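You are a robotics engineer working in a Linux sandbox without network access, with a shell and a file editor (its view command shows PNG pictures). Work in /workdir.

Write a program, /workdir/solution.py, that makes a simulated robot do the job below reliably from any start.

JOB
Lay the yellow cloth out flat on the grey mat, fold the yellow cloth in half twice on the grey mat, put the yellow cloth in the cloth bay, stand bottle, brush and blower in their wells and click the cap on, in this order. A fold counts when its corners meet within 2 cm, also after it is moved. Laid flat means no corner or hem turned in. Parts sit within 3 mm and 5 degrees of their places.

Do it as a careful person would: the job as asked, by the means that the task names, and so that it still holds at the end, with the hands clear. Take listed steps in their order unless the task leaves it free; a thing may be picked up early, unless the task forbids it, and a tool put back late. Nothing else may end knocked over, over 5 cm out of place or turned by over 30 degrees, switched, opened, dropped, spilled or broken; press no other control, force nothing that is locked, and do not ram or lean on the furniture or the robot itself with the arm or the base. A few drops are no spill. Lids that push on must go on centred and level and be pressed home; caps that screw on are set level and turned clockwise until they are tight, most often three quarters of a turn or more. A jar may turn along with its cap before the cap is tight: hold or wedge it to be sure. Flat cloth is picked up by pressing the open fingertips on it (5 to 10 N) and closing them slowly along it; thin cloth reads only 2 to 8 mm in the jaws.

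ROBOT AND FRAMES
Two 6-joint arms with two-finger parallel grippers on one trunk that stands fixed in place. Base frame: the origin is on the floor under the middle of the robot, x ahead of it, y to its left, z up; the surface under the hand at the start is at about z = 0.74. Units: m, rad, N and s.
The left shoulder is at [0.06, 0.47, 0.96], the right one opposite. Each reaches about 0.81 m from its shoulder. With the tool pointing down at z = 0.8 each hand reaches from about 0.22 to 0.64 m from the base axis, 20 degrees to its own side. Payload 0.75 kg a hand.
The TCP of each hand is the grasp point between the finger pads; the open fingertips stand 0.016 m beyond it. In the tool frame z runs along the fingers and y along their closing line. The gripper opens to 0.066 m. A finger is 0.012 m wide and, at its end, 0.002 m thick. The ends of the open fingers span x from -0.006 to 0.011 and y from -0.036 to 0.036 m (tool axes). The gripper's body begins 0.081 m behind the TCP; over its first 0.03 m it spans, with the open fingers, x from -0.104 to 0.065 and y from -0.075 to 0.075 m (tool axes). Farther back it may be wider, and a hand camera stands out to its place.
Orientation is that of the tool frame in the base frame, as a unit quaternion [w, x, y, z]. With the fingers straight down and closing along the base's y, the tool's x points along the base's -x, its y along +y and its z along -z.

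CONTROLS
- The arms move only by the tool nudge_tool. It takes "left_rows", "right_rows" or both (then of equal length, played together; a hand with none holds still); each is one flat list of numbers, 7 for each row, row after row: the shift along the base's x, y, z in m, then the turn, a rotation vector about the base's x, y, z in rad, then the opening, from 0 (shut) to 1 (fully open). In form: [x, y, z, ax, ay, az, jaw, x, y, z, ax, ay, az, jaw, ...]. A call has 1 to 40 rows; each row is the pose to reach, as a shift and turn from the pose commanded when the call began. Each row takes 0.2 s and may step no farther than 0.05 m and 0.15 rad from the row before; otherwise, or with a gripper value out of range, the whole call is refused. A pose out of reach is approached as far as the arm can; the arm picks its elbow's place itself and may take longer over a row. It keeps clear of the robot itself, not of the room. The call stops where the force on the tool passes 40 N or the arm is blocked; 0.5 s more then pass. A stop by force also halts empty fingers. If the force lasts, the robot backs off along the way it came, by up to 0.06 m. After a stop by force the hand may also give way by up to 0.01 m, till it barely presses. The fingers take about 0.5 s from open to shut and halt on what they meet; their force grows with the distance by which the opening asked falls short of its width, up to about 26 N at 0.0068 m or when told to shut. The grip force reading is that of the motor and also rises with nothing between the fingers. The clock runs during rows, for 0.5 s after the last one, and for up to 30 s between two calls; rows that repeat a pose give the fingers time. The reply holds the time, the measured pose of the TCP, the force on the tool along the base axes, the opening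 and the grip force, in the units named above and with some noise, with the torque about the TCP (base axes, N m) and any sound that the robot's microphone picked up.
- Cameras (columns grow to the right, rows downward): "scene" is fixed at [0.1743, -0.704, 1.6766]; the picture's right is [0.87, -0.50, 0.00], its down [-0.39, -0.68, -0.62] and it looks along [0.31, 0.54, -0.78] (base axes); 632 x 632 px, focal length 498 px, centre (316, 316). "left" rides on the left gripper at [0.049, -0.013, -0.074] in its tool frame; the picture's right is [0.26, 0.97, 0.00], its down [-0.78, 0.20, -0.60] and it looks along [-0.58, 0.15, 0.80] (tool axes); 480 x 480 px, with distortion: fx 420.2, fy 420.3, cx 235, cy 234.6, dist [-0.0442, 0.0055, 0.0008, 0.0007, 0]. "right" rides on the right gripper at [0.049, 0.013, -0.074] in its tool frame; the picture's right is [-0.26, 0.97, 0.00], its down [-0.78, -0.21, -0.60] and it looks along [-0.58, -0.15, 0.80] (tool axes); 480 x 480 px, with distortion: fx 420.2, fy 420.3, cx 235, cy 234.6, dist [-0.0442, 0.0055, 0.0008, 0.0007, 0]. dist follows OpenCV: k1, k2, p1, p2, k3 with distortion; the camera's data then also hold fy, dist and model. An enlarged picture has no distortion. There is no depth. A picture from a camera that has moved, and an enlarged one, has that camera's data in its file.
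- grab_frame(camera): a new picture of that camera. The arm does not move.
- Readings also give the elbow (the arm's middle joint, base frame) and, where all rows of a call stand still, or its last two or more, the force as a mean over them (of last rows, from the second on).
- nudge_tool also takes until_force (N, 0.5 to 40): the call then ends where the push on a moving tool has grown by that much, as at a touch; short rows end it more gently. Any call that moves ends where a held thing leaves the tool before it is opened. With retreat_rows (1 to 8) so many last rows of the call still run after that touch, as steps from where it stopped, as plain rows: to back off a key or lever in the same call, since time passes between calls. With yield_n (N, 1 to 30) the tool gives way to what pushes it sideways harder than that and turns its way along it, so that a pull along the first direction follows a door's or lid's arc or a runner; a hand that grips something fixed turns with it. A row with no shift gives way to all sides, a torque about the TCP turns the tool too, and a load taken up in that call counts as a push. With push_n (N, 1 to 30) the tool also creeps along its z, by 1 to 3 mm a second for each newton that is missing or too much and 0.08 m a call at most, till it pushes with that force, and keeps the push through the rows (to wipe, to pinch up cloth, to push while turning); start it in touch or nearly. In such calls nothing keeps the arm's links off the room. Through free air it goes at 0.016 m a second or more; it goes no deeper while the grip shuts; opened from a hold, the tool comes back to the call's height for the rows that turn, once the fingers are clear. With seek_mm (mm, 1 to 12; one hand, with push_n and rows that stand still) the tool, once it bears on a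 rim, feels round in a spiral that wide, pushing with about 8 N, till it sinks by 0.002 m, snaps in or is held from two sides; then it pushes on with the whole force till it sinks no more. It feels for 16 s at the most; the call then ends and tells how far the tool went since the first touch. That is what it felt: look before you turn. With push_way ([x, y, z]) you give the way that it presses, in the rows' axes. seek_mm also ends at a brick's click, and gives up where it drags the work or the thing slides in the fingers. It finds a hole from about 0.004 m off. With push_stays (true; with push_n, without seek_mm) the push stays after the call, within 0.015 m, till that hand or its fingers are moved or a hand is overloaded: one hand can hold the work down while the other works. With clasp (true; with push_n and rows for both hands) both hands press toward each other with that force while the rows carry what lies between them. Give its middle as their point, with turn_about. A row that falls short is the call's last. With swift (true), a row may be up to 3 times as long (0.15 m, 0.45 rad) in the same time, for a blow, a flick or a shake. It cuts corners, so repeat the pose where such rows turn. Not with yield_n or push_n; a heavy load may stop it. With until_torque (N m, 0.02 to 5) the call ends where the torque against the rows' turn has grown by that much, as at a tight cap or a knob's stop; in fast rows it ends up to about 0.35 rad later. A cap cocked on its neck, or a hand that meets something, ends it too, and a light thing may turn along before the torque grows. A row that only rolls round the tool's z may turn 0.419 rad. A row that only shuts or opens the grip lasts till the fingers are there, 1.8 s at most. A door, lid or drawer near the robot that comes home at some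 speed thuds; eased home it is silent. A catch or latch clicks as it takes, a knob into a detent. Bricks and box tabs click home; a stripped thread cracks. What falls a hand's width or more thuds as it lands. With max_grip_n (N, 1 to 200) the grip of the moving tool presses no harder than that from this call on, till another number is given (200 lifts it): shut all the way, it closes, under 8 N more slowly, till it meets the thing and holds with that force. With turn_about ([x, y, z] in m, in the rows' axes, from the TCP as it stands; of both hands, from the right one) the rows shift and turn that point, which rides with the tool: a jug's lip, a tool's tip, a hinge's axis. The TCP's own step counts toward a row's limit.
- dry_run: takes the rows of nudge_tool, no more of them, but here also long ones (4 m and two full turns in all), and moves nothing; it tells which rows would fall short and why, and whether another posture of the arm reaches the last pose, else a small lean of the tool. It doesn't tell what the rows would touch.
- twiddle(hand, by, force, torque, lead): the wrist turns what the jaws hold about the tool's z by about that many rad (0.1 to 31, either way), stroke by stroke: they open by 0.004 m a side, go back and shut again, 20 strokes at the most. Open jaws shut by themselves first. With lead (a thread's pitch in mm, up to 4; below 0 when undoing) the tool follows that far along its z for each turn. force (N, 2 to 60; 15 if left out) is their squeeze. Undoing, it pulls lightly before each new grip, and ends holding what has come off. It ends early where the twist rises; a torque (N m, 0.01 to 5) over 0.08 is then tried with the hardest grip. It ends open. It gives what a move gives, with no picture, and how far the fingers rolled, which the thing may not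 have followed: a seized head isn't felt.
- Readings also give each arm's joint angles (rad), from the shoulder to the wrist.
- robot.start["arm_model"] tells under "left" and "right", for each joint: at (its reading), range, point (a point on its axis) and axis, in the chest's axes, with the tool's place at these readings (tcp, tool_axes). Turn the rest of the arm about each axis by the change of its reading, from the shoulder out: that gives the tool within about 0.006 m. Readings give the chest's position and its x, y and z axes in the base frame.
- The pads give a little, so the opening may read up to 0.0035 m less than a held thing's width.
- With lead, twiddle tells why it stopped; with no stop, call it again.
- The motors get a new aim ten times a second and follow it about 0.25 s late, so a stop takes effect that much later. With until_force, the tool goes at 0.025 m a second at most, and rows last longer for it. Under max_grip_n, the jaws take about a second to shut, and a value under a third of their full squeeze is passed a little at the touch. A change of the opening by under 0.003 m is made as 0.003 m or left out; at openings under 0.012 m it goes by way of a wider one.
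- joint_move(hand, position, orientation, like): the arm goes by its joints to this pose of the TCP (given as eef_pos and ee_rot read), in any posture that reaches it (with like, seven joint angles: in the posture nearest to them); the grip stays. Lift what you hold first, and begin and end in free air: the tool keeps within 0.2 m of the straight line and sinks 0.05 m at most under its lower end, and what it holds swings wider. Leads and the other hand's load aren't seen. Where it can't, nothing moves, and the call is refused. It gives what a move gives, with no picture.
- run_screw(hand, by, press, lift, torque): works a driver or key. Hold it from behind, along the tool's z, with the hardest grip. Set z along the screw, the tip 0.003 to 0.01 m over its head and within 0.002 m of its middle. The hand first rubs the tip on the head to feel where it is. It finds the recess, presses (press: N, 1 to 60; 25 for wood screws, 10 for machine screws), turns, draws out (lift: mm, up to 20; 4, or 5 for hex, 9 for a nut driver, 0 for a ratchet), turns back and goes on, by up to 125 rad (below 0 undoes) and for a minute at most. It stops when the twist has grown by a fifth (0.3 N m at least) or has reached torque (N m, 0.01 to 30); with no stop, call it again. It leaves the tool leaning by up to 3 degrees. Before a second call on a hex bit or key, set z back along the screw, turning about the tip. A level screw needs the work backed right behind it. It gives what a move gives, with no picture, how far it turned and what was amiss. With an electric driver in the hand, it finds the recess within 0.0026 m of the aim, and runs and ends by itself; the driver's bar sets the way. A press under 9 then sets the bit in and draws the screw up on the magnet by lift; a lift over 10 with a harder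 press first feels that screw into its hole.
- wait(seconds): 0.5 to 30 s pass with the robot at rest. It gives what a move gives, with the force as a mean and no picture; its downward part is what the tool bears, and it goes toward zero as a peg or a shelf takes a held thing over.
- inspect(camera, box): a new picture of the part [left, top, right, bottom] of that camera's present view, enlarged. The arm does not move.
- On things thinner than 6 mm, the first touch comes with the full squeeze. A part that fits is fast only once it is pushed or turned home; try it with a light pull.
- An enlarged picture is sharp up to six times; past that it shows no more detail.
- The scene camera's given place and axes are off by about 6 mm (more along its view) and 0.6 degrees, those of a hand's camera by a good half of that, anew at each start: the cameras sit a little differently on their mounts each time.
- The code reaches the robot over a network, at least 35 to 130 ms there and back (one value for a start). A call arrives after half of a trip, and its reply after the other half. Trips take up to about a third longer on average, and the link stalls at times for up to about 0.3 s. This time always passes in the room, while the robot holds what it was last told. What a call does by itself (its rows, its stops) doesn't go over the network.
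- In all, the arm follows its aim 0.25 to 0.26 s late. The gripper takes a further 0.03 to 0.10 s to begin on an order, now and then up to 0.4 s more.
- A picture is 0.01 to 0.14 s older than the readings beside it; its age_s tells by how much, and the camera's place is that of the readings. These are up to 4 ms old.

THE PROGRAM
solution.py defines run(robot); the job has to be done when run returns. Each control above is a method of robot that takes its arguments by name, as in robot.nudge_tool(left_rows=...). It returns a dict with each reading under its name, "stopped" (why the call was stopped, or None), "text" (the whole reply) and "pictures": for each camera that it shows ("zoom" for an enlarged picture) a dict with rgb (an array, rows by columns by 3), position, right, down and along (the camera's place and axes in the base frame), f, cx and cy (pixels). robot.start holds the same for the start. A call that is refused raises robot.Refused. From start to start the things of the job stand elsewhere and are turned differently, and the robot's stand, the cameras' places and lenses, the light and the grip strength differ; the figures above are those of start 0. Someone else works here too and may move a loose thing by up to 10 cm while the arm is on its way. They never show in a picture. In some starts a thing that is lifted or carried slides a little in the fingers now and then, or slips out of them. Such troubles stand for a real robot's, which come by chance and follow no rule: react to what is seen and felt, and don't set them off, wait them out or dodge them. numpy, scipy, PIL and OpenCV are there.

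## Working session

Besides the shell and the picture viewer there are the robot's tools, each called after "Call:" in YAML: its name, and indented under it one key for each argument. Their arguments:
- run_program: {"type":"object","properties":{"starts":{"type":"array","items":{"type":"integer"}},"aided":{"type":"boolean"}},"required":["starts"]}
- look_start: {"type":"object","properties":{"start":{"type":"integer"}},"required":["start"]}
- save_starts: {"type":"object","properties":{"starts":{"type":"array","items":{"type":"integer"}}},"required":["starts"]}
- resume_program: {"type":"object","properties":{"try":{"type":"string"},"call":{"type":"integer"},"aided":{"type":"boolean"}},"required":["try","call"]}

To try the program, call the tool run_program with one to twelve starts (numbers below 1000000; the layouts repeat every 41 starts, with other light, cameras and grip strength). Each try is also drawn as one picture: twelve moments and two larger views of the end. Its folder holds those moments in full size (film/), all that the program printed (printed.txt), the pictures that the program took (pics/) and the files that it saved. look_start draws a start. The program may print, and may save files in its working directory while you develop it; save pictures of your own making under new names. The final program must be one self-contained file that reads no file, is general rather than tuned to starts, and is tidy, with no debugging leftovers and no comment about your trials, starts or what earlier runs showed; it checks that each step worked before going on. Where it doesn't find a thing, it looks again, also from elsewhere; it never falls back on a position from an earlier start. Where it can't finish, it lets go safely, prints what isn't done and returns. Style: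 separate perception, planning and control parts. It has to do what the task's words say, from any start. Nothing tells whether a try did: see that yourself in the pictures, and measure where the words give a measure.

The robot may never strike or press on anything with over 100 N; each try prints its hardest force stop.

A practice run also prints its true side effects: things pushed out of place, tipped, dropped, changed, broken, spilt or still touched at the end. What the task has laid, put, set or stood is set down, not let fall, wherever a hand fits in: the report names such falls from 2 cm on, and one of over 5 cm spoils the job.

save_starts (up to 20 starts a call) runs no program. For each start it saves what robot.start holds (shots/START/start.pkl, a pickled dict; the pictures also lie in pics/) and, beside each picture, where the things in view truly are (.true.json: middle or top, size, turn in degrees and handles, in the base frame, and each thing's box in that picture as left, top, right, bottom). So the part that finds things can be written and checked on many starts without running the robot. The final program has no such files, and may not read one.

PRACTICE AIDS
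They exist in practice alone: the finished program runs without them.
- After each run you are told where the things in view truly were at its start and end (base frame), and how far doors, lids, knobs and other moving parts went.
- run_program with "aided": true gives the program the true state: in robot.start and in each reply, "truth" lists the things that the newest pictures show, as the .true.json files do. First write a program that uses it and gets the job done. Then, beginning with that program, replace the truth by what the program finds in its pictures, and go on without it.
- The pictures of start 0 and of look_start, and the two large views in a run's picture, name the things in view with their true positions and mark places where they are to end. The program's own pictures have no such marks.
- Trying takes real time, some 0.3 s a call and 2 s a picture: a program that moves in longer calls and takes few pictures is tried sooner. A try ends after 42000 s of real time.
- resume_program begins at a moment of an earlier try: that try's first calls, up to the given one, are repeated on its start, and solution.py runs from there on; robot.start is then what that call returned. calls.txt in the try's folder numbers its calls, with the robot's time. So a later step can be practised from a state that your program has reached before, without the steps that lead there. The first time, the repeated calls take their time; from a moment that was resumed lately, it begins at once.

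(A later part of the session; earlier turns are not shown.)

```bash
cd /workdir; cat src/d_cloth.py src/l_plan_cloth.py
```

```text
# ======================================================================================================
# Perception: the leaflet and the cloth
# ======================================================================================================
def ground_grid(corner, shape, cell, z):
    return at_height(np.asarray(corner) + cell * np.stack(np.indices(shape), -1), z)


def top_view(view, ground, arms):
    """The colours that a picture has at these points, and where it shows them unhidden by the robot."""
    pixels = view.project(ground)
    clear = view.shows(ground, 2) & (sample(robot_mask(view, arms).astype(np.float32), pixels) < 0.01)
    return sample(view.colours(), pixels), clear


def find_leaflet(views, calibration):
    """The frame at the middle of the leaflet's foot, with x into the leaflet; None if it is not seen."""
    cell, corner, shape = 0.005, np.array([-0.05, -0.6]), (120, 240)
    ground = calibration.mat(ground_grid(corner, shape, cell, TABLE))
    white, seen = np.zeros(shape, np.float32), np.zeros(shape, np.float32)
    for view in views:
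        colours, clear = top_view(view, ground, calibration.arm)
        table = table_colour(colours[clear])
        if table is not None:
            red, blue, light = (colours - table).transpose(2, 0, 1)
            white += clear & (red > 0.1) & (blue < -0.1) & (blue > -0.6) & (light > 0.05)
            seen += clear
    white /= np.maximum(seen, 1)
    local = ground_grid(-cell * np.array([20, 52]), (41, 105), cell, 0.0)
    best = (0.25, None)
    for yaw in np.radians(np.arange(-24, 25, 1.0)):
        x, y = (local @ rot_z(yaw))[..., :2].transpose(2, 0, 1)
        pattern = np.where((x > -0.02) & (x < 0.015) & (np.abs(y) < LEAFLET_HALF + 0.03), -1.0, 0.0)
        pattern[(x > 0) & (x < 0.015) & (np.abs(y) < LEAFLET_HALF)] = 1
        scores = cv2.matchTemplate(white, pattern.astype(np.float32), cv2.TM_CCORR) / (pattern > 0).sum()
        if scores.max() > best[0]:
            index = np.array(np.unravel_index(scores.argmax(), scores.shape))
            best = (scores.max(), calibration.mat @ Pose(at_height(corner + cell * (index + [20, 52]), 0.0), rot_z(yaw)))
    return best[1]


class Tip:
    """A point where the cloth's outline turns sharply; `angles` are taken over 12, 30 and 70 mm of the outline."""

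    def __init__(self, index, point, out, angles):
        self.index, self.point, self.out, self.angles = index, point, out, angles
        near, middle, far = np.degrees(angles)
        self.square = near < 125 and abs(middle - 90) < 22 and far > 65
        sharp = np.clip((150 - near) / 45, 0.1, 1)
        self.score = sharp * np.clip((135 - middle) / 35, 0.05, 1) * np.clip((150 - far) / 50, 0.2, 1)


class Outline:
    """The cloth's outline on a level plane: what is yellow in every picture that shows it."""
    CELL, CORNER, SHAPE = 0.002, np.array([0.17, -0.75]), (360, 720)

    def __init__(self, views, calibration, z=TABLE + 0.002):
        ground = ground_grid(self.CORNER, self.SHAPE, self.CELL, z)
        on_table = calibration.mat.inv()(ground)[..., 0] > -MAT_HALF - 0.018
        seen, cloth, vivid = np.zeros(self.SHAPE, bool), on_table, np.zeros(self.SHAPE, bool)
        for view in views:
            colours, clear = top_view(view, ground, calibration.arm)
            red, blue = colours[..., 0], colours[..., 1]
            yellow = (blue < -0.36) & (red > -0.08) & (red < 0.45)
            seen, cloth, vivid = seen | clear, cloth & (yellow | ~clear), vivid | (clear & yellow & (blue < -0.7))
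        labels, count = ndimage.label(ndimage.binary_closing(cloth & seen))
        sizes = ndimage.sum(vivid, labels, np.arange(1, count + 1))
        self.found = count > 0 and sizes.max() > 25
        if not self.found:
            return
        self.mask = ndimage.binary_fill_holes(labels == sizes.argmax() + 1)
        self.area = self.mask.sum() * self.CELL ** 2
        self.centre = ground[self.mask].mean(0)
        contours = cv2.findContours(self.mask.astype(np.uint8), cv2.RETR_EXTERNAL, cv2.CHAIN_APPROX_NONE)[0]
        cells = max(contours, key=len)[:, 0, ::-1]
        rim = ndimage.gaussian_filter1d(cells.astype(float), 0.8, axis=0, mode="wrap")
        lengths = np.r_[0, np.cumsum(norm(np.diff(np.vstack([rim, rim[:1]]), axis=0)))]
        rim = resample(np.vstack([rim, rim[:1]]), np.interp(np.arange(0, lengths[-1], 1.0), lengths, np.arange(len(lengths))))
        self.known = ~ndimage.binary_dilation(~seen, iterations=3)[tuple(np.round(rim).astype(int).T)]
        self.points = at_height(self.CORNER + self.CELL * rim, TABLE)
        self.angles = [self.inner_angles(reach) for reach in (0.012, 0.03, 0.07)]
        self.tips = self.find_tips()

    def inner_angles(self, reach):
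        steps = int(round(reach / self.CELL))
        back, on = (unit(np.roll(self.points, s, 0) - self.points) for s in (steps, -steps))
        return np.arctan2(np.cross(on, back)[:, 2], (on * back).sum(1)) % (2 * np.pi), back, on

    def tip_at(self, index):
        _, back, on = self.angles[1]
        return Tip(index, self.points[index], -unit(back[index] + on[index]), [angles[0][index] for angles in self.angles])

    def find_tips(self):
        near, middle, _ = (angles[0] for angles in self.angles)
        turn = near + 0.5 * middle
        clear = ndimage.minimum_filter1d(self.known, 7, mode="wrap")
        peaks = (turn == ndimage.minimum_filter1d(turn, 17, mode="wrap")) & (near < 2.55) & (middle < 2.6) & clear
        return [self.tip_at(index) for index in np.flatnonzero(peaks)]

    def tip_near(self, point):
        """The best tip near a point, or else the nearest place on the outline."""
        near = [tip for tip in self.tips if norm(tip.point - at_height(point, TABLE)) < 0.04]
        return max(near, key=lambda tip: tip.score) if near else self.tip_at(norm(self.points - point).argmin())

    def gaps(self):
        """The middle of each stretch of the outline that no picture showed, the longest first."""
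        labels, count = ndimage.label(~self.known)
        stretches = sorted((self.points[labels == k + 1] for k in range(count)), key=len, reverse=True)
        return [stretch.mean(0) for stretch in stretches if len(stretch) > 4]

    def between(self, a, b):
        """The outline from tip a to tip b, counter-clockwise."""
        return np.roll(self.points, -a.index, 0)[:(b.index - a.index) % len(self.points) + 1]


class Sheet:
    """Four straight edges fitted to an outline. Corners: near right, far right, far left, near left."""

    def __init__(self, outline):
        points = outline.points[outline.known]
        box = at_height(cv2.boxPoints(cv2.minAreaRect(points[:, :2].astype(np.float32))), TABLE)
        corners = box[np.argsort([bearing(corner - box.mean(0)) for corner in box])]
        for _ in range(3):
            starts, ways = corners, unit(np.roll(corners, -1, 0) - corners)
            offsets = np.einsum("nkj,kj->nk", points[:, None] - starts, np.cross(ways, UP))
            owner, lines = np.abs(offsets).argmin(1), []
            for k in range(4):
                side = points[owner == k] if (owner == k).sum() > 5 else np.roll(corners, -k, 0)[:2]
                vx, vy, x, y = cv2.fitLine((side[:, :2] * 1000).astype(np.float32), cv2.DIST_HUBER, 1.5, 0.01, 0.001)[:, 0]
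                lines.append(np.cross([x / 1000, y / 1000, 1], [vx, vy, 0]))
            meetings = np.cross(np.roll(lines, 1, 0), lines)
            if np.abs(meetings[:, 2]).min() > 0.5:
                corners = at_height(meetings[:, :2] / meetings[:, 2:], TABLE)
        self.corners, self.centre = corners, corners.mean(0)
        self.sides = norm(np.roll(corners, -1, 0) - corners)  # right, far, left, near
        self.across = unit(corners[2] + corners[3] - corners[0] - corners[1])
        self.ahead = np.cross(self.across, UP)
        self.ragged = np.abs(offsets).min(1).max()  # the outline's largest departure from the edges
        self.blunt = np.array([norm(points - corner).min() for corner in corners])  # what each corner lacks

    def size_error(self, deep, wide):
        return np.abs(self.sides - [deep, wide, deep, wide]).max()
# ======================================================================================================
# Planning: holding and laying the cloth
# ======================================================================================================
LEANS = np.array([LEVEL] + [size * heading(k * np.pi / 6) for size in np.arange(0.08, 1.15, 0.08) for k in range(12)])


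class Hold:
    """Where the fingertips are, the bearing that the hand faces, and the level vector that its fingers lean to."""

    def __init__(self, tip, facing, lean=LEVEL):
        self.tip, self.facing, self.lean = np.asarray(tip, float), facing, lean
        turn = rot_exp(np.cross(lean, UP)) @ tool_turn(facing)
        self.pose = Pose(self.tip - turn @ TIP, turn)

    @staticmethod
    def of(hand, pose):
        level = at_height(pose.r[:, 2], 0)
        lean = unit(level) * np.arctan2(norm(level), -pose.r[2, 2])
        home = bearing(pose.p - SHOULDER[hand])
        facing = bearing(-rot_exp(np.cross(UP, lean)) @ pose.r[:, 0])
        return Hold(pose(TIP), home + wrap(facing - home), lean)

    def at(self, tip, lean=None):
        return Hold(tip, self.facing, self.lean if lean is None else lean)

    def towards(self, other, t):
        return Hold(*(a + t * (b - a) for a, b in zip((self.tip, self.facing, self.lean), (other.tip, other.facing, other.lean))))


def plan_pinch(room, hand, point, facing, slop=0.0, turn=0.0, joints=None, both_ways=True):
    """A hold with both fingertips level at the point, and its cost; None if there is none.

    The hand faces `facing` or its opposite within `slop`, and must be able to turn by `turn` afterwards."""
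    home, options = bearing(point - SHOULDER[hand]), []
    for flip in (0, np.pi) if both_ways else (0,):
        for off in 0.15 * np.arange(-int(slop / 0.15), int(slop / 0.15) + 1):
            roll = wrap(facing + flip + off - home)
            twist = 0.12 * (abs(roll) + abs(roll + turn)) + 2 * max(0, abs(roll) - 2.2, abs(roll + turn) - 2.2)
            options += [(2 * abs(off) + abs(tilt) + twist, home + roll, tilt) for tilt in np.arange(-0.6, 0.85, 0.1)]
    for cost, facing, tilt in sorted(options):
        hold = Hold(point, facing, tilt * heading(facing))
        if all(room.admits(hand, pose, 0.045, 0.008, joints) is not None for pose in (hold.pose, hover_over(hold))):
            return hold, cost
    return None


def hover_over(hold):
    return hold.pose.shifted(-0.05 * hold.pose.r[:, 2])


def plan_tip_pinch(room, hand, tip, across, turn=0.0, joints=None):
    """Pinch a tip from its two sides, or else along it with the outer finger just beyond it."""
    if across:
        return plan_pinch(room, hand, tip.point - 0.018 * tip.out, bearing(tip.out), 0.95, turn, joints)
    return plan_pinch(room, hand, tip.point - 0.011 * tip.out, bearing(tip.out) + np.pi / 2, 0.5, turn, joints)


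def plan_fold_pinches(room, points, turn, flips=(0, np.pi)):
    """Holds at two points that close across the line between them, leaned apart as far as the arms need."""
    inward = {hand: SIDE[hand] * unit(points["left"] - points["right"]) for hand in HANDS}
    options = {hand: [] for hand in HANDS}
    for hand, point in points.items():
        home = bearing(point - SHOULDER[hand])
        for roll in (wrap(bearing(inward[hand]) + flip - home) for flip in flips):
            twist = 0.12 * (abs(roll) + abs(roll + turn)) + 2 * max(0, abs(roll) - 2.4, abs(roll + turn) - 2.2)
            for lean in np.arange(-0.2, 0.95, 0.1):
                hold = Hold(point, home + roll, lean * inward[hand])
                ends = [room.admits(hand, pose, 0.04, 0.008) for pose in (hold.pose, hover_over(hold))]
                if all(q is not None for q in ends):
                    options[hand].append((twist + abs(lean) + lean ** 2, hold, ends[0]))
    for left, right in sorted(product(*options.values()), key=lambda pair: pair[0][0] + pair[1][0]):
        if room.arms_apart({"left": left[2], "right": right[2]}) >= ARM_GAP + 0.015:
            return {"left": left[1], "right": right[1]}
    raise Failed("the cloth is out of reach")


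def clear_hold(room, hand, hold, last=LEVEL, joints=None):
    """The hold, leaned no more than reach and clearance need; with the added lean and the joint readings."""
    for extra in LEANS[np.argsort(norm(LEANS) + 0.5 * norm(LEANS - last))]:
        leaned = hold.at(hold.tip, hold.lean + extra)
        q = room.admits(hand, leaned.pose, 0.022, 0.008, joints)
        if q is not None:
            return leaned, extra, q
    raise Failed(f"the {hand} hand cannot hold the cloth there")


def blend(first, last, t):
    """Holds on the way between two stages; two hands swing round their middle."""
    holds = {hand: first[hand].towards(hold, t) for hand, hold in last.items()}
    if len(holds) == 1:
        return holds
    a, b, now = (at_height(stage["left"].tip - stage["right"].tip, 0) for stage in (first, last, holds))
    line = heading(bearing(a) + t * wrap(bearing(b) - bearing(a))) * ((1 - t) * norm(a) + t * norm(b))
    return {hand: hold.at(hold.tip - SIDE[hand] * (line - now) / 2) for hand, hold in holds.items()}


def plan_carry(room, joints, stages):
    """Poses that take the hands from their joint readings through stages of holds."""
    last = {hand: Hold.of(hand, room.calibration.arm[hand].tool(joints[hand])) for hand in stages[0]}
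    poses, extras = {hand: [] for hand in last}, {hand: LEVEL for hand in last}
    for stage in stages:
        steps = 1 + int(max(max(norm(hold.tip - last[hand].tip) / 0.04, abs(hold.facing - last[hand].facing) / 0.25)
                            for hand, hold in stage.items()))
        for t in np.arange(1, steps + 1) / steps:
            holds = blend(last, stage, t)
            middle = np.mean([hold.tip for hold in holds.values()], 0)
            for apart in np.arange(0, 0.9, 0.12):
                found = {hand: clear_hold(room, hand, hold.at(hold.tip, hold.lean + apart * unit(at_height(middle - hold.tip, 0))),
                                          extras[hand], joints if len(holds) == 1 else None) for hand, hold in holds.items()}
                if len(holds) == 1 or room.arms_apart({hand: found[hand][2] for hand in HANDS}) >= ARM_GAP:
                    break
            for hand, (hold, extras[hand], _) in found.items():
                poses[hand].append(hold.pose)
        last = stage
    return poses


def lay_stages(ends, way, length, travel, trail, fullness=1.6):
    """Stages that lay cloth, hanging `length` below the fingertips, along `way` and keep it taut meanwhile.

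    Towards the end the fingers lean back at the cloth by `trail`."""
    angles = np.linspace(0, np.pi / 2, 9)
    curve = [(0.0, 1 + 0.03 / length)] + [(0.06 + 0.94 * np.sin(a) ** (2 / fullness), abs(np.cos(a)) ** (2 / fullness)) for a in angles]
    return [{hand: end.at(end.tip - travel * (1 - along) * way + high * length * UP, end.lean - trail * max(0, 1 - high) * way)
             for hand, end in ends.items()} for along, high in curve]


def edge_turn(tips):
    """The turn that brings the edge between the hands' tips across the robot."""
    return wrap(np.pi / 2 - bearing(tips["left"].point - tips["right"].point))


def freshness(tip, worn):
    """Corners that were just held are pleated, and better left to hang."""
    return 1.0 if all(norm(tip.point - point) > 0.05 for point in worn) else 0.55 if tip.square else 0.35


def edge_candidates(outline, worn):
    """Pairs of tips, each with how likely they end one edge of the cloth and are good to hold."""
    pairs = []
    for a, b in permutations(outline.tips, 2):
        edge, span = outline.between(a, b), norm(b.point - a.point)
        if (0.23 if outline.area < 0.45 * CLOTH_SIDE ** 2 else 0.17) < span < 0.345 and len(edge) * outline.CELL < 1.5 * span:
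            bulge = np.abs((edge - a.point) @ np.cross(unit(b.point - a.point), UP)).max()
            ends = np.prod([tip.score * (1 + 0.3 * tip.square) * freshness(tip, worn) for tip in (a, b)])
            pairs.append((ends * np.clip((span - 0.05) / 0.24, 0, 1) * np.exp(-(bulge / 0.055) ** 2), a, b))
    return [pair for pair in pairs if pair[0] > 0.07]


def apex_candidates(outline, ends):
    """With two opposite corners lying at `ends`: each of them with the point that lies farthest off their line."""
    offsets = (outline.points - ends[0]) @ np.cross(unit(ends[1] - ends[0]), UP)
    ends = [outline.tip_near(end) for end in ends]
    apexes = [outline.tip_near(outline.points[k]) for k in (offsets.argmin(), offsets.argmax())]
    return [(abs(offsets[apex.index]) * (0.5 + apex.score), apex, end) for apex in apexes for end in ends]


def choose_pair(room, candidates):
    """The best of the pairs of tips that the hands can take, by hand; or None."""
    best = (0.0, None)
    for quality, a, b in sorted(candidates, key=lambda pair: -pair[0]):
        for tips in ({"left": a, "right": b}, {"left": b, "right": a}):
            turn = edge_turn(tips)
            if abs(turn) < 2.0 and quality > best[0]:
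                plans = [plan_tip_pinch(room, hand, tip, not tip.square, turn) for hand, tip in tips.items()]
                if None not in plans and room.arms_apart({hand: room.calibration.arm[hand].joints(plan[0].pose)
                                                          for hand, plan in zip(tips, plans)}) > ARM_GAP:
                    value = quality * np.exp(-0.12 * (abs(turn) + plans[0][1] + plans[1][1]))
                    best = max(best, (value, tips), key=lambda option: option[0])
    return best[1]


def plan_drawing(room, outline, sheet):
    """Holds for the open fingertips on the near hem, and for each the stroke that draws out what the cloth lacks."""
    holds, strokes = {}, {}
    near = outline.points[(outline.points - sheet.centre) @ sheet.ahead < 0]
    for hand, far_corner in (("left", sheet.corners[2]), ("right", sheet.corners[1])):
        inward = SIDE[hand] * sheet.across
        along, depth = (near - far_corner) @ inward, (far_corner - near) @ sheet.ahead
        first, second = (depth[np.argsort(np.abs(along - inset))[:3]].max() for inset in (0.016, 0.082))
        point = far_corner + 0.049 * inward - ((first + second) / 2 - 0.008) * sheet.ahead
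        slant = np.clip(SIDE[hand] * (second - first) / JAW_SPAN, -0.3, 0.3)
        plan = plan_pinch(room, hand, point, bearing(sheet.ahead) + slant, both_ways=False)
        if plan is None:
            raise Failed("the hem is out of reach")
        room_left = room.calibration.mat.inv()(point)[0] + MAT_HALF - 0.006
        holds[hand] = plan[0]
        strokes[hand] = -np.clip(CLOTH_SIDE + 0.012 - min(first, second), 0, room_left) * sheet.ahead - 0.004 * inward
    return holds, strokes


def cloth_place(room):
    """Where the flat cloth's middle is to lie: on the mat, short of the leaflet, and where both hands reach."""
    mat = room.calibration.mat
    place = np.array([-0.02, np.clip(mat.inv()(np.array([mat.p[0], -0.08, 0]))[1], -0.027, 0.027), TABLE])
    far_corners = mat(place + [[CLOTH_SIDE / 2, side * CLOTH_SIDE / 2, 0] for side in (1, -1)])
    place[0] -= np.clip(room.leaflet.inv()(far_corners)[:, 0].max() + 0.04, 0, 0.013)
    return mat(place)
```

```bash
cd /workdir; cat src/n_cloth.py
```

```text
# ======================================================================================================
# Control: the cloth
# ======================================================================================================
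class ClothWork:
    """Spreads, folds and stows the cloth. Each fold is made by lifting the cloth along its middle."""

    def __init__(self, rig):
        self.rig, self.room, self.calibration = rig, rig.room, rig.calibration
        self.middle = self.calibration.mat([0.0, 0.3, TABLE])  # where the cloth is looked for first
        self.worn, self.opposite = [], False  # where corners were last let go, and whether they were opposite ones
        self.held = {}  # by hand: the bearing that the held tip points to, from the bearing that the hand faces

    # ------------------------------------------------------------------------------------------ looking
    def outline(self, hands=HANDS, distance=0.46, z=TABLE + 0.002):
        """The cloth's outline, from as many pictures as it takes to see all round it."""
        rig, views = self.rig, []
        elsewhere = [self.calibration.mat([x, y, TABLE]) for x, y in ((0, 0), (0, 0.35), (0, -0.3), (0, 0.6), (0.25, 0.35))]
        targets = {hand: self.middle - 0.03 * unit(at_height(self.middle - SHOULDER[hand], 0)) for hand in hands}
        for tries in range(8):
            views += rig.sight(targets, distance, swing=0.4 * (tries % 3 - 1) * (tries > 1))
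            outline = Outline(views, self.calibration, z)
            if not outline.found and not elsewhere:
                break
            wanted = [elsewhere.pop(0)] if not outline.found else [
                gap for gap in outline.gaps() if all(norm(gap - rig.tip(hand)) > 0.12 for hand in self.held)]
            if outline.found:
                self.middle = outline.centre
                if not wanted or tries >= 3:
                    return outline
            targets = {min(hands, key=lambda hand: norm(point - SHOULDER[hand])): point for point in wanted[::-1]}
        raise Failed("the cloth is not to be seen")

    # ------------------------------------------------------------------------------------------ holding
    def holds(self):
        return {hand: Hold.of(hand, self.rig.tool(hand)) for hand in self.held}

    def grips(self, hand):
        return self.rig.opening[hand] > 0.0006

    def approach(self, holds):
        """Bring the open hands over their pinches; a hand with nothing to do gets out of the way."""
        goals = {hand: self.rig.arm(hand).joints(hover_over(hold)) for hand, hold in holds.items()}
        goals.update({hand: resting_joints(self.room, hand) for hand in HANDS if hand not in holds and hand not in self.held})
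        self.rig.travel(goals, hold=1, jaws={hand: 1.0 for hand in holds})

    def touch(self, holds, jaws, push):
        """From the hover, set the fingertips down and press."""
        rig = self.rig
        rig.glide({hand: [hold.pose.shifted(0.016 * UP)] for hand, hold in holds.items()}, 0.08, jaws=jaws)
        rig.settle({hand: hold.pose.shifted(0.013 * UP) for hand, hold in holds.items()}, 0.002, 2)
        rig.glide({hand: [hold.pose.shifted(0.002 * UP)] for hand, hold in holds.items()}, 0.05)
        rig.grip(jaws, 3, push_n=push, push_way=[0, 0, -1])

    def pinch(self, holds, jaws, push=6.0):
        """Press the fingertips down and close them."""
        rig = self.rig
        self.touch(holds, jaws, push)
        for _ in range(2):
            closing = {hand: [(1e-4 * (k % 2) * UP, LEVEL, max(0, rig.jaw[hand] * (3 - k) / 4)) for k in range(6)] for hand in holds}
            if not rig.send(closing):
                break
        self.held.update({hand: 0.0 for hand in holds})
        if not all(self.grips(hand) for hand in holds):
            raise Failed("a pinch came up empty")

    def pinch_tips(self, tips, across, turn=0.0, hem=False):
        """Pinch tips of the cloth, after a close look at each."""
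        rig = self.rig
        joints = rig.joints if self.held else None
        plans = {hand: plan_tip_pinch(self.room, hand, tip, across[hand], turn, joints) for hand, tip in tips.items()}
        if hem:
            line = unit(tips["left"].point - tips["right"].point)
            other = {hand: plan_pinch(self.room, hand, tip.point + 0.011 * SIDE[hand] * line - 0.007 * unit(tip.out - (tip.out @ line) * line),
                                      bearing(line) - np.pi / 2, 0.16, turn) for hand, tip in tips.items()}
            self.v["hem"] = None not in other.values()
            plans = other if self.v["hem"] else plans
        if None in plans.values():
            raise Failed("a corner is out of reach")
        holds = {hand: plan[0] for hand, plan in plans.items()}
        self.approach(holds)
        for hand, tip in tips.items():
            close = Outline([rig.look(hand)], self.calibration)
            near = [other for other in (close.tips if close.found else []) if norm(other.point - tip.point) < 0.025]
            if near:
                shift = min(near, key=lambda other: norm(other.point - tip.point) - 0.01 * other.score).point - tip.point
                moved = holds[hand].at(holds[hand].tip + shift)
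                holds[hand] = moved if rig.arm(hand).joints(moved.pose) is not None else holds[hand]
            elif not close.found or norm(close.points - tip.point).min() > 0.035:
                raise Failed("the corner is no longer there")
        self.pinch(holds, {hand: 0.7 if across[hand] else 0.47 for hand in holds})
        self.held.update({hand: bearing(tip.out) - holds[hand].facing for hand, tip in tips.items()})

    def carry(self, stages, speed=0.14):
        """Move the holding hands through stages; fails if the cloth leaves one of them."""
        rig = self.rig
        poses = plan_carry(self.room, rig.joints, stages)
        for _ in range(3):
            stopped = rig.glide(poses, speed)
            if not all(self.grips(hand) for hand in poses):
                raise Failed("the cloth slipped out")
            if not stopped:
                return
            reached = np.sum([[rig.tool(hand).gap(pose)[0] for pose in way] for hand, way in poses.items()], 0).argmin()
            poses = {hand: way[min(reached + 1, len(way) - 1):] for hand, way in poses.items()}
        raise Failed("the hands were stopped: " + stopped)

    def lay(self, ends, way, length, travel, trail, fullness=1.6, speed=0.11):
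        """Lift the cloth clear, and lay it along `way` until the hands are at `ends`."""
        stages = lay_stages(ends, way, length, travel, trail, fullness)
        rising = blend(self.holds(), stages[0], 0.15)
        self.carry([{hand: hold.at(at_height(hold.tip, stages[0][hand].tip[2])) for hand, hold in rising.items()}, stages[0]])
        self.rig.wait(0.8)
        self.carry(stages[1:], speed)

    def release(self, jaw, away=None):
        """Open the holding hands, each moving `away` meanwhile, and draw them back along their fingers."""
        rig, hands = self.rig, list(self.held)
        self.held = {}
        if away:
            rig.glide({hand: [rig.tool(hand).shifted(away[hand])] for hand in hands}, 0.03, jaws={hand: jaw for hand in hands})
        else:
            rig.grip({hand: jaw for hand in hands}, 2)
        self.withdraw(hands)

    def withdraw(self, hands):
        self.rig.glide({hand: [self.rig.tool(hand).shifted(-0.055 * self.rig.tool(hand).r[:, 2])] for hand in hands}, 0.08)

    def put_down(self):
        """After a failure: lower what is still held to the table, and let go."""
        empty = {hand: self.held.pop(hand) for hand in list(self.held) if not self.grips(hand)}
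        if empty:
            self.rig.grip({hand: 0.5 for hand in empty})
            self.withdraw(empty)
        if len(self.held) == 1:
            self.rig.rest(*(hand for hand in HANDS if hand not in self.held))
        holds = self.holds()
        if holds:
            middle = np.mean([hold.tip for hold in holds.values()], 0)
            height = middle[2] - TABLE
            goal = np.array([self.calibration.mat.p[0] - 0.08, 0.0 if len(holds) == 2 else -0.1 * SIDE[next(iter(holds))], 0.0])
            shift = at_height(goal - middle, 0) * min(1.0, height / 0.1) if height > 0.03 else LEVEL
            self.carry([{hand: hold.at(at_height(hold.tip + shift, TABLE + 0.012)) for hand, hold in holds.items()}])
            self.worn = [self.rig.tip(hand) for hand in holds]
            self.release(0.6)

    # ---------------------------------------------------------------------------------------- spreading
    def span(self):
        return norm(self.rig.tip("left") - self.rig.tip("right"))

    def corner_holds(self, middle, way, span, height):
        """Holds for two corners that lead the cloth along `way`, each hand turned as its corner would have it."""
        holds = {}
        for hand, hold in self.holds().items():
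            tip = at_height(middle - SIDE[hand] * span / 2 * LEFTWARD, TABLE + height)
            facing = hold.facing + wrap(bearing(way - SIDE[hand] * LEFTWARD) - hold.facing - self.held[hand])
            home = bearing(tip - SHOULDER[hand])
            holds[hand] = Hold(tip, np.clip(facing, home - 2.2, home + 2.2))
        return holds

    def take_from_heap(self, outline):
        """Take the likeliest corner with the right hand, draw it out, and take a second one with the left."""
        rig, mat = self.rig, self.calibration.mat
        options = [(tip.score * freshness(tip, self.worn) * np.exp(-0.3 * plan[1]) * (1.3 if hand == "right" else 1), hand, tip)
                   for tip in outline.tips for hand in HANDS for plan in [plan_tip_pinch(self.room, hand, tip, True)] if plan]
        if not options:
            raise Failed("no corner of the cloth is in reach")
        _, hand, tip = max(options, key=lambda option: option[0])
        self.pinch_tips({hand: tip}, {hand: True})
        place = np.array([mat.p[0] - 0.08, -0.03, TABLE])
        if hand == "left":
            self.drag("left", place + 0.012 * UP, 0.1)
            self.release(0.6)
            self.middle = place + 0.12 * LEFTWARD
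            outline = self.outline(["left"], 0.4)
            self.worn = [place - 0.02 * LEFTWARD]
            if choose_pair(self.room, edge_candidates(outline, self.worn)):
                return None
            self.pinch_tips({"right": outline.tip_near(self.worn[0])}, {"right": True})
        self.drag("right", place - 0.07 * LEFTWARD + 0.07 * UP, 0.07, 0.5 * LEFTWARD)
        self.middle = place + 0.08 * LEFTWARD
        outline, held = self.outline(["left"], 0.42), at_height(rig.tip("right"), TABLE)
        options = [(tip.score * np.exp(-0.3 * plan[1] - (max(0, apart - 0.2) / 0.12) ** 2), tip) for tip in outline.tips
                   for apart in [norm(tip.point - held)] if apart > 0.09
                   for plan in [plan_tip_pinch(self.room, "left", tip, True, 0.0, rig.joints)] if plan]
        if not options:
            raise Failed("no second corner is in reach")
        tip = max(options, key=lambda option: option[0])[1]
        self.pinch_tips({"left": tip}, {"left": True})
        return outline

    def drag(self, hand, goal, lift, lean=LEVEL):
        """Lift a held tip and draw it to the goal, where it points to the right."""
        hold = self.holds()[hand]
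        home = bearing(goal - SHOULDER[hand])
        end = Hold(goal, np.clip(hold.facing + wrap(-np.pi / 2 - hold.facing - self.held[hand]), home - 1.9, home + 1.9), lean)
        ways = [hold.towards(end, t) for t in (0.25, 0.7)]
        self.carry([{hand: way.at(at_height(way.tip, TABLE + lift))} for way in ways] + [{hand: end}])

    def stretch(self, middle, way):
        """Draw the two held corners apart until the cloth between them is taut. Gives their distance."""
        self.carry([self.corner_holds(middle, way, max(0.2, min(self.span(), 0.27)), 0.1)])
        for _ in range(10):
            before = self.span()
            self.rig.grip({"left": 0.0}, 10, push_n=3, push_way=[0, 1, 0])
            if not all(self.grips(hand) for hand in HANDS):
                raise Failed("the cloth slipped out")
            if self.span() < before + 0.006 or self.span() > 0.35:
                break
        return self.span()

    def spread_once(self, outline):
        """Take two corners, let the cloth hang from them, and lay it. Tells whether it was laid towards the robot."""
        v = self.v = self.vary()
        opposite, self.opposite = self.opposite, False
        tips = choose_pair(self.room, apex_candidates(outline, self.worn) if opposite else edge_candidates(outline, self.worn))
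        square = tips is not None and all(tip.square for tip in tips.values())
        if tips is None:
            outline = self.take_from_heap(outline)
            if outline is None:
                return False
        else:
            left, right = (tips[hand].point for hand in HANDS)
            v["hem"] = v["hem"] and square and np.cross(left - right, outline.centre - right)[2] < 0
            self.pinch_tips(tips, {hand: not tip.square for hand, tip in tips.items()}, edge_turn(tips), v["hem"])
        left, right = (self.rig.tip(hand) for hand in HANDS)
        way = AHEAD * (1 if np.cross(left - right, outline.centre - right)[2] > 0 else -1)
        middle, span = cloth_place(self.room), self.span()
        v.update(square=square, span0=span)
        if outline.area > 0.6 * CLOTH_SIDE ** 2:
            span = 0.305 - sum(0.009 if tips and tips[hand].square else 0.022 for hand in HANDS)
        else:
            span = self.stretch(np.array([middle[0], -0.02, 0]), way) - 0.008
            if span > 0.33:
                self.carry([self.corner_holds(np.array([middle[0], -0.02, 0]) + 0.04 * way, way, span, 0.012)])
                self.worn, self.opposite = [self.rig.tip(hand) - 0.015 * SIDE[hand] * LEFTWARD for hand in HANDS], True
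                self.release(0.6)
                return False
        v["flip"] = v["flip"] and square and way[0] > 0
        if v["flip"]:
            way, self.held = -way, {hand: out + np.pi for hand, out in self.held.items()}
        if way[0] > 0 or outline.area < 0.6 * CLOTH_SIDE ** 2:
            middle[1] = (middle[1] - 0.02) / 2
        v.update(way=way[0], span=span)
        ends = self.corner_holds(middle + (CLOTH_SIDE / 2 - 0.022) * way, way, span - v["slack"], 0.006)
        start = max(ends["left"].tip[0] - 0.325 * way[0], PLATFORM_FRONT + 0.035)
        self.lay(ends, way, 0.285, abs(ends["left"].tip[0] - start), v["trail"], speed=v["speed"])
        self.worn = [end.tip + 0.01 * unit(way - SIDE[hand] * LEFTWARD) for hand, end in ends.items()]
        self.release(0.5, {hand: 0.013 * (-SIDE[hand] * LEFTWARD if v["hem"] else unit(way - SIDE[hand] * LEFTWARD)) for hand in HANDS} if v["outward"] else None)
        self.middle = middle
        return way[0] < 0

    def draw_out(self, outline):
        """Press the fingertips on the near hem and draw the pleats out of it."""
        rig = self.rig
        holds, strokes = plan_drawing(self.room, outline, Sheet(outline))
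        self.approach(holds)
        self.touch(holds, {hand: 1.0 for hand in HANDS}, 6.0)
        rig.glide({hand: [rig.tool(hand).shifted(strokes[hand])] for hand in HANDS}, 0.03, push_n=6.0, push_way=[0, 0, -1])
        self.withdraw(HANDS)
        self.worn = [point + strokes[hand] for hand, point in zip(HANDS, self.worn)]

    def lies_flat(self, outline):
        if outline.area < 0.94 * CLOTH_SIDE ** 2:
            return False
        sheet = Sheet(outline)
        on_mat = np.abs(self.calibration.mat.inv()(outline.points)[:, :2]).max() < MAT_HALF + 0.002
        return on_mat and sheet.size_error(CLOTH_SIDE, CLOTH_SIDE) < 0.014 and sheet.ragged < 0.009 and sheet.blunt.max() < 0.011

    def only_pleated(self, outline):
        """Whether the far half of the cloth lies well."""
        if outline.area < 0.68 * CLOTH_SIDE ** 2:
            return False
        sheet = Sheet(outline)
        return sheet.sides[1] > CLOTH_SIDE - 0.02 and sheet.blunt[1:3].max() < 0.013

    def spread(self):
        """Lay the cloth again and again until it is flat on the mat. Gives its edges."""
        drawings = 0
        for _ in range(self.rounds):
            outline = self.outline()
            if self.lies_flat(outline):
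                return Sheet(outline)
            try:
                if drawings and self.only_pleated(outline):
                    drawings -= 1
                    self.draw_out(outline)
                else:
                    drawings = 0
                    drawings = 1 * self.spread_once(outline)
            except Failed as trouble:
                print("spreading:", trouble)
                self.put_down()
        raise Failed("the cloth does not lie flat")

    # ------------------------------------------------------------------------------------------ folding
    def fold(self, points, crease, way, turn, v):
        """Pinch the cloth at two points of its middle line, lift it, turn it, and lay both halves along `way`."""
        holds = plan_fold_pinches(self.room, points, turn, v["flips"])
        self.approach(holds)
        self.pinch(holds, {hand: v["jaw"] for hand in HANDS}, v["push"])
        line = points["left"] - points["right"]
        turn += wrap(np.pi / 2 - bearing(line))
        half = rot_z(turn) @ unit(line) * (self.span() + v["wider"]) / 2
        ends = {hand: Hold(at_height(crease - SIDE[hand] * half, TABLE + 0.008), hold.facing + turn, v["keep"] * rot_z(turn) @ hold.lean)
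                for hand, hold in holds.items()}
        self.lay(ends, way, 0.14, v["travel"], v["trail"], 1.8)
        self.release(0.2, {hand: 0.004 * way for hand in HANDS})
        self.middle = at_height(crease - 0.065 * way, TABLE)

    def fold_first(self, sheet):
        """Fold along the line between the middles of the left and right edges; the strip then points at the robot."""
        v, mat = self.v1, self.calibration.mat
        near_right, far_right, far_left, near_left = sheet.corners
        edges = {"left": (near_left + far_left) / 2, "right": (near_right + far_right) / 2}
        points = {hand: edge + SIDE[hand] * v["inset"] * sheet.across + v["lead"] * sheet.ahead for hand, edge in edges.items()}
        self.fold(points, np.array([mat.p[0] - 0.035, -0.135, 0]), -LEFTWARD, np.pi / 2, v)

    def fold_second(self, strip):
        """Fold the strip along the line between the middles of its long edges."""
        v, mat = self.v2, self.calibration.mat
        near_right, far_right, far_left, near_left = strip.corners
        edges = {"left": (near_left + far_left) / 2, "right": (near_right + far_right) / 2}
        points = {hand: edge + SIDE[hand] * v["inset"] * strip.across + v["lead"] * strip.ahead for hand, edge in edges.items()}
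        self.fold(points, np.array([self.calibration.case.p[0] - 0.068, min(-0.08, mat.p[1] + 0.06), 0]), -AHEAD, 0.0, v)

    def stow(self, square):
        """Pinch the folded cloth at its right edge, and draw it over the case's wall into the bay."""
        v, case = self.v3, self.calibration.case
        edge = (square.corners[0] + square.corners[1]) / 2
        plan = plan_pinch(self.room, "right", edge + (0.004 + v["jaw"] * JAW_SPAN / 2) * square.across, bearing(square.ahead), both_ways=False)
        if plan is None:
            raise Failed("the cloth is out of reach")
        hold = plan[0]
        self.approach({"right": hold})
        self.pinch({"right": hold}, {"right": v["jaw"]}, 8.0)
        facing = hold.facing + wrap(bearing(case.r[:, 1]) - bearing(square.across))
        end = Hold(case([0.0, -0.064, BAY_FLOOR + 0.012]), facing)
        if v["low"]:
            top = CASE_TOP + v["low"]
            self.carry([{"right": hold.at(hold.tip - 0.02 * square.across + 0.03 * UP)}] + [{"right": end.at(case([0, y, z]), lean * case.r[:, 1])} for y, z, lean in (
                (0.15, top, 0.3), (0.06, top, 0.3), (0.0, CASE_TOP + 0.035, 0.4), (-0.045, CASE_TOP + 0.005, 0.4), (-0.064, BAY_FLOOR + 0.012, 0.3))], 0.08)
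        else:
            self.carry([{"right": hold.at(hold.tip + 0.02 * square.across + 0.07 * UP)}, {"right": hold.at(hold.tip + 0.06 * square.across + 0.17 * UP)}])
            self.lay({"right": end}, -case.r[:, 1], 0.14, 0.16, 0.4, 1.8)
        self.release(0.25)
        self.middle = case([0, 0, TABLE])
```

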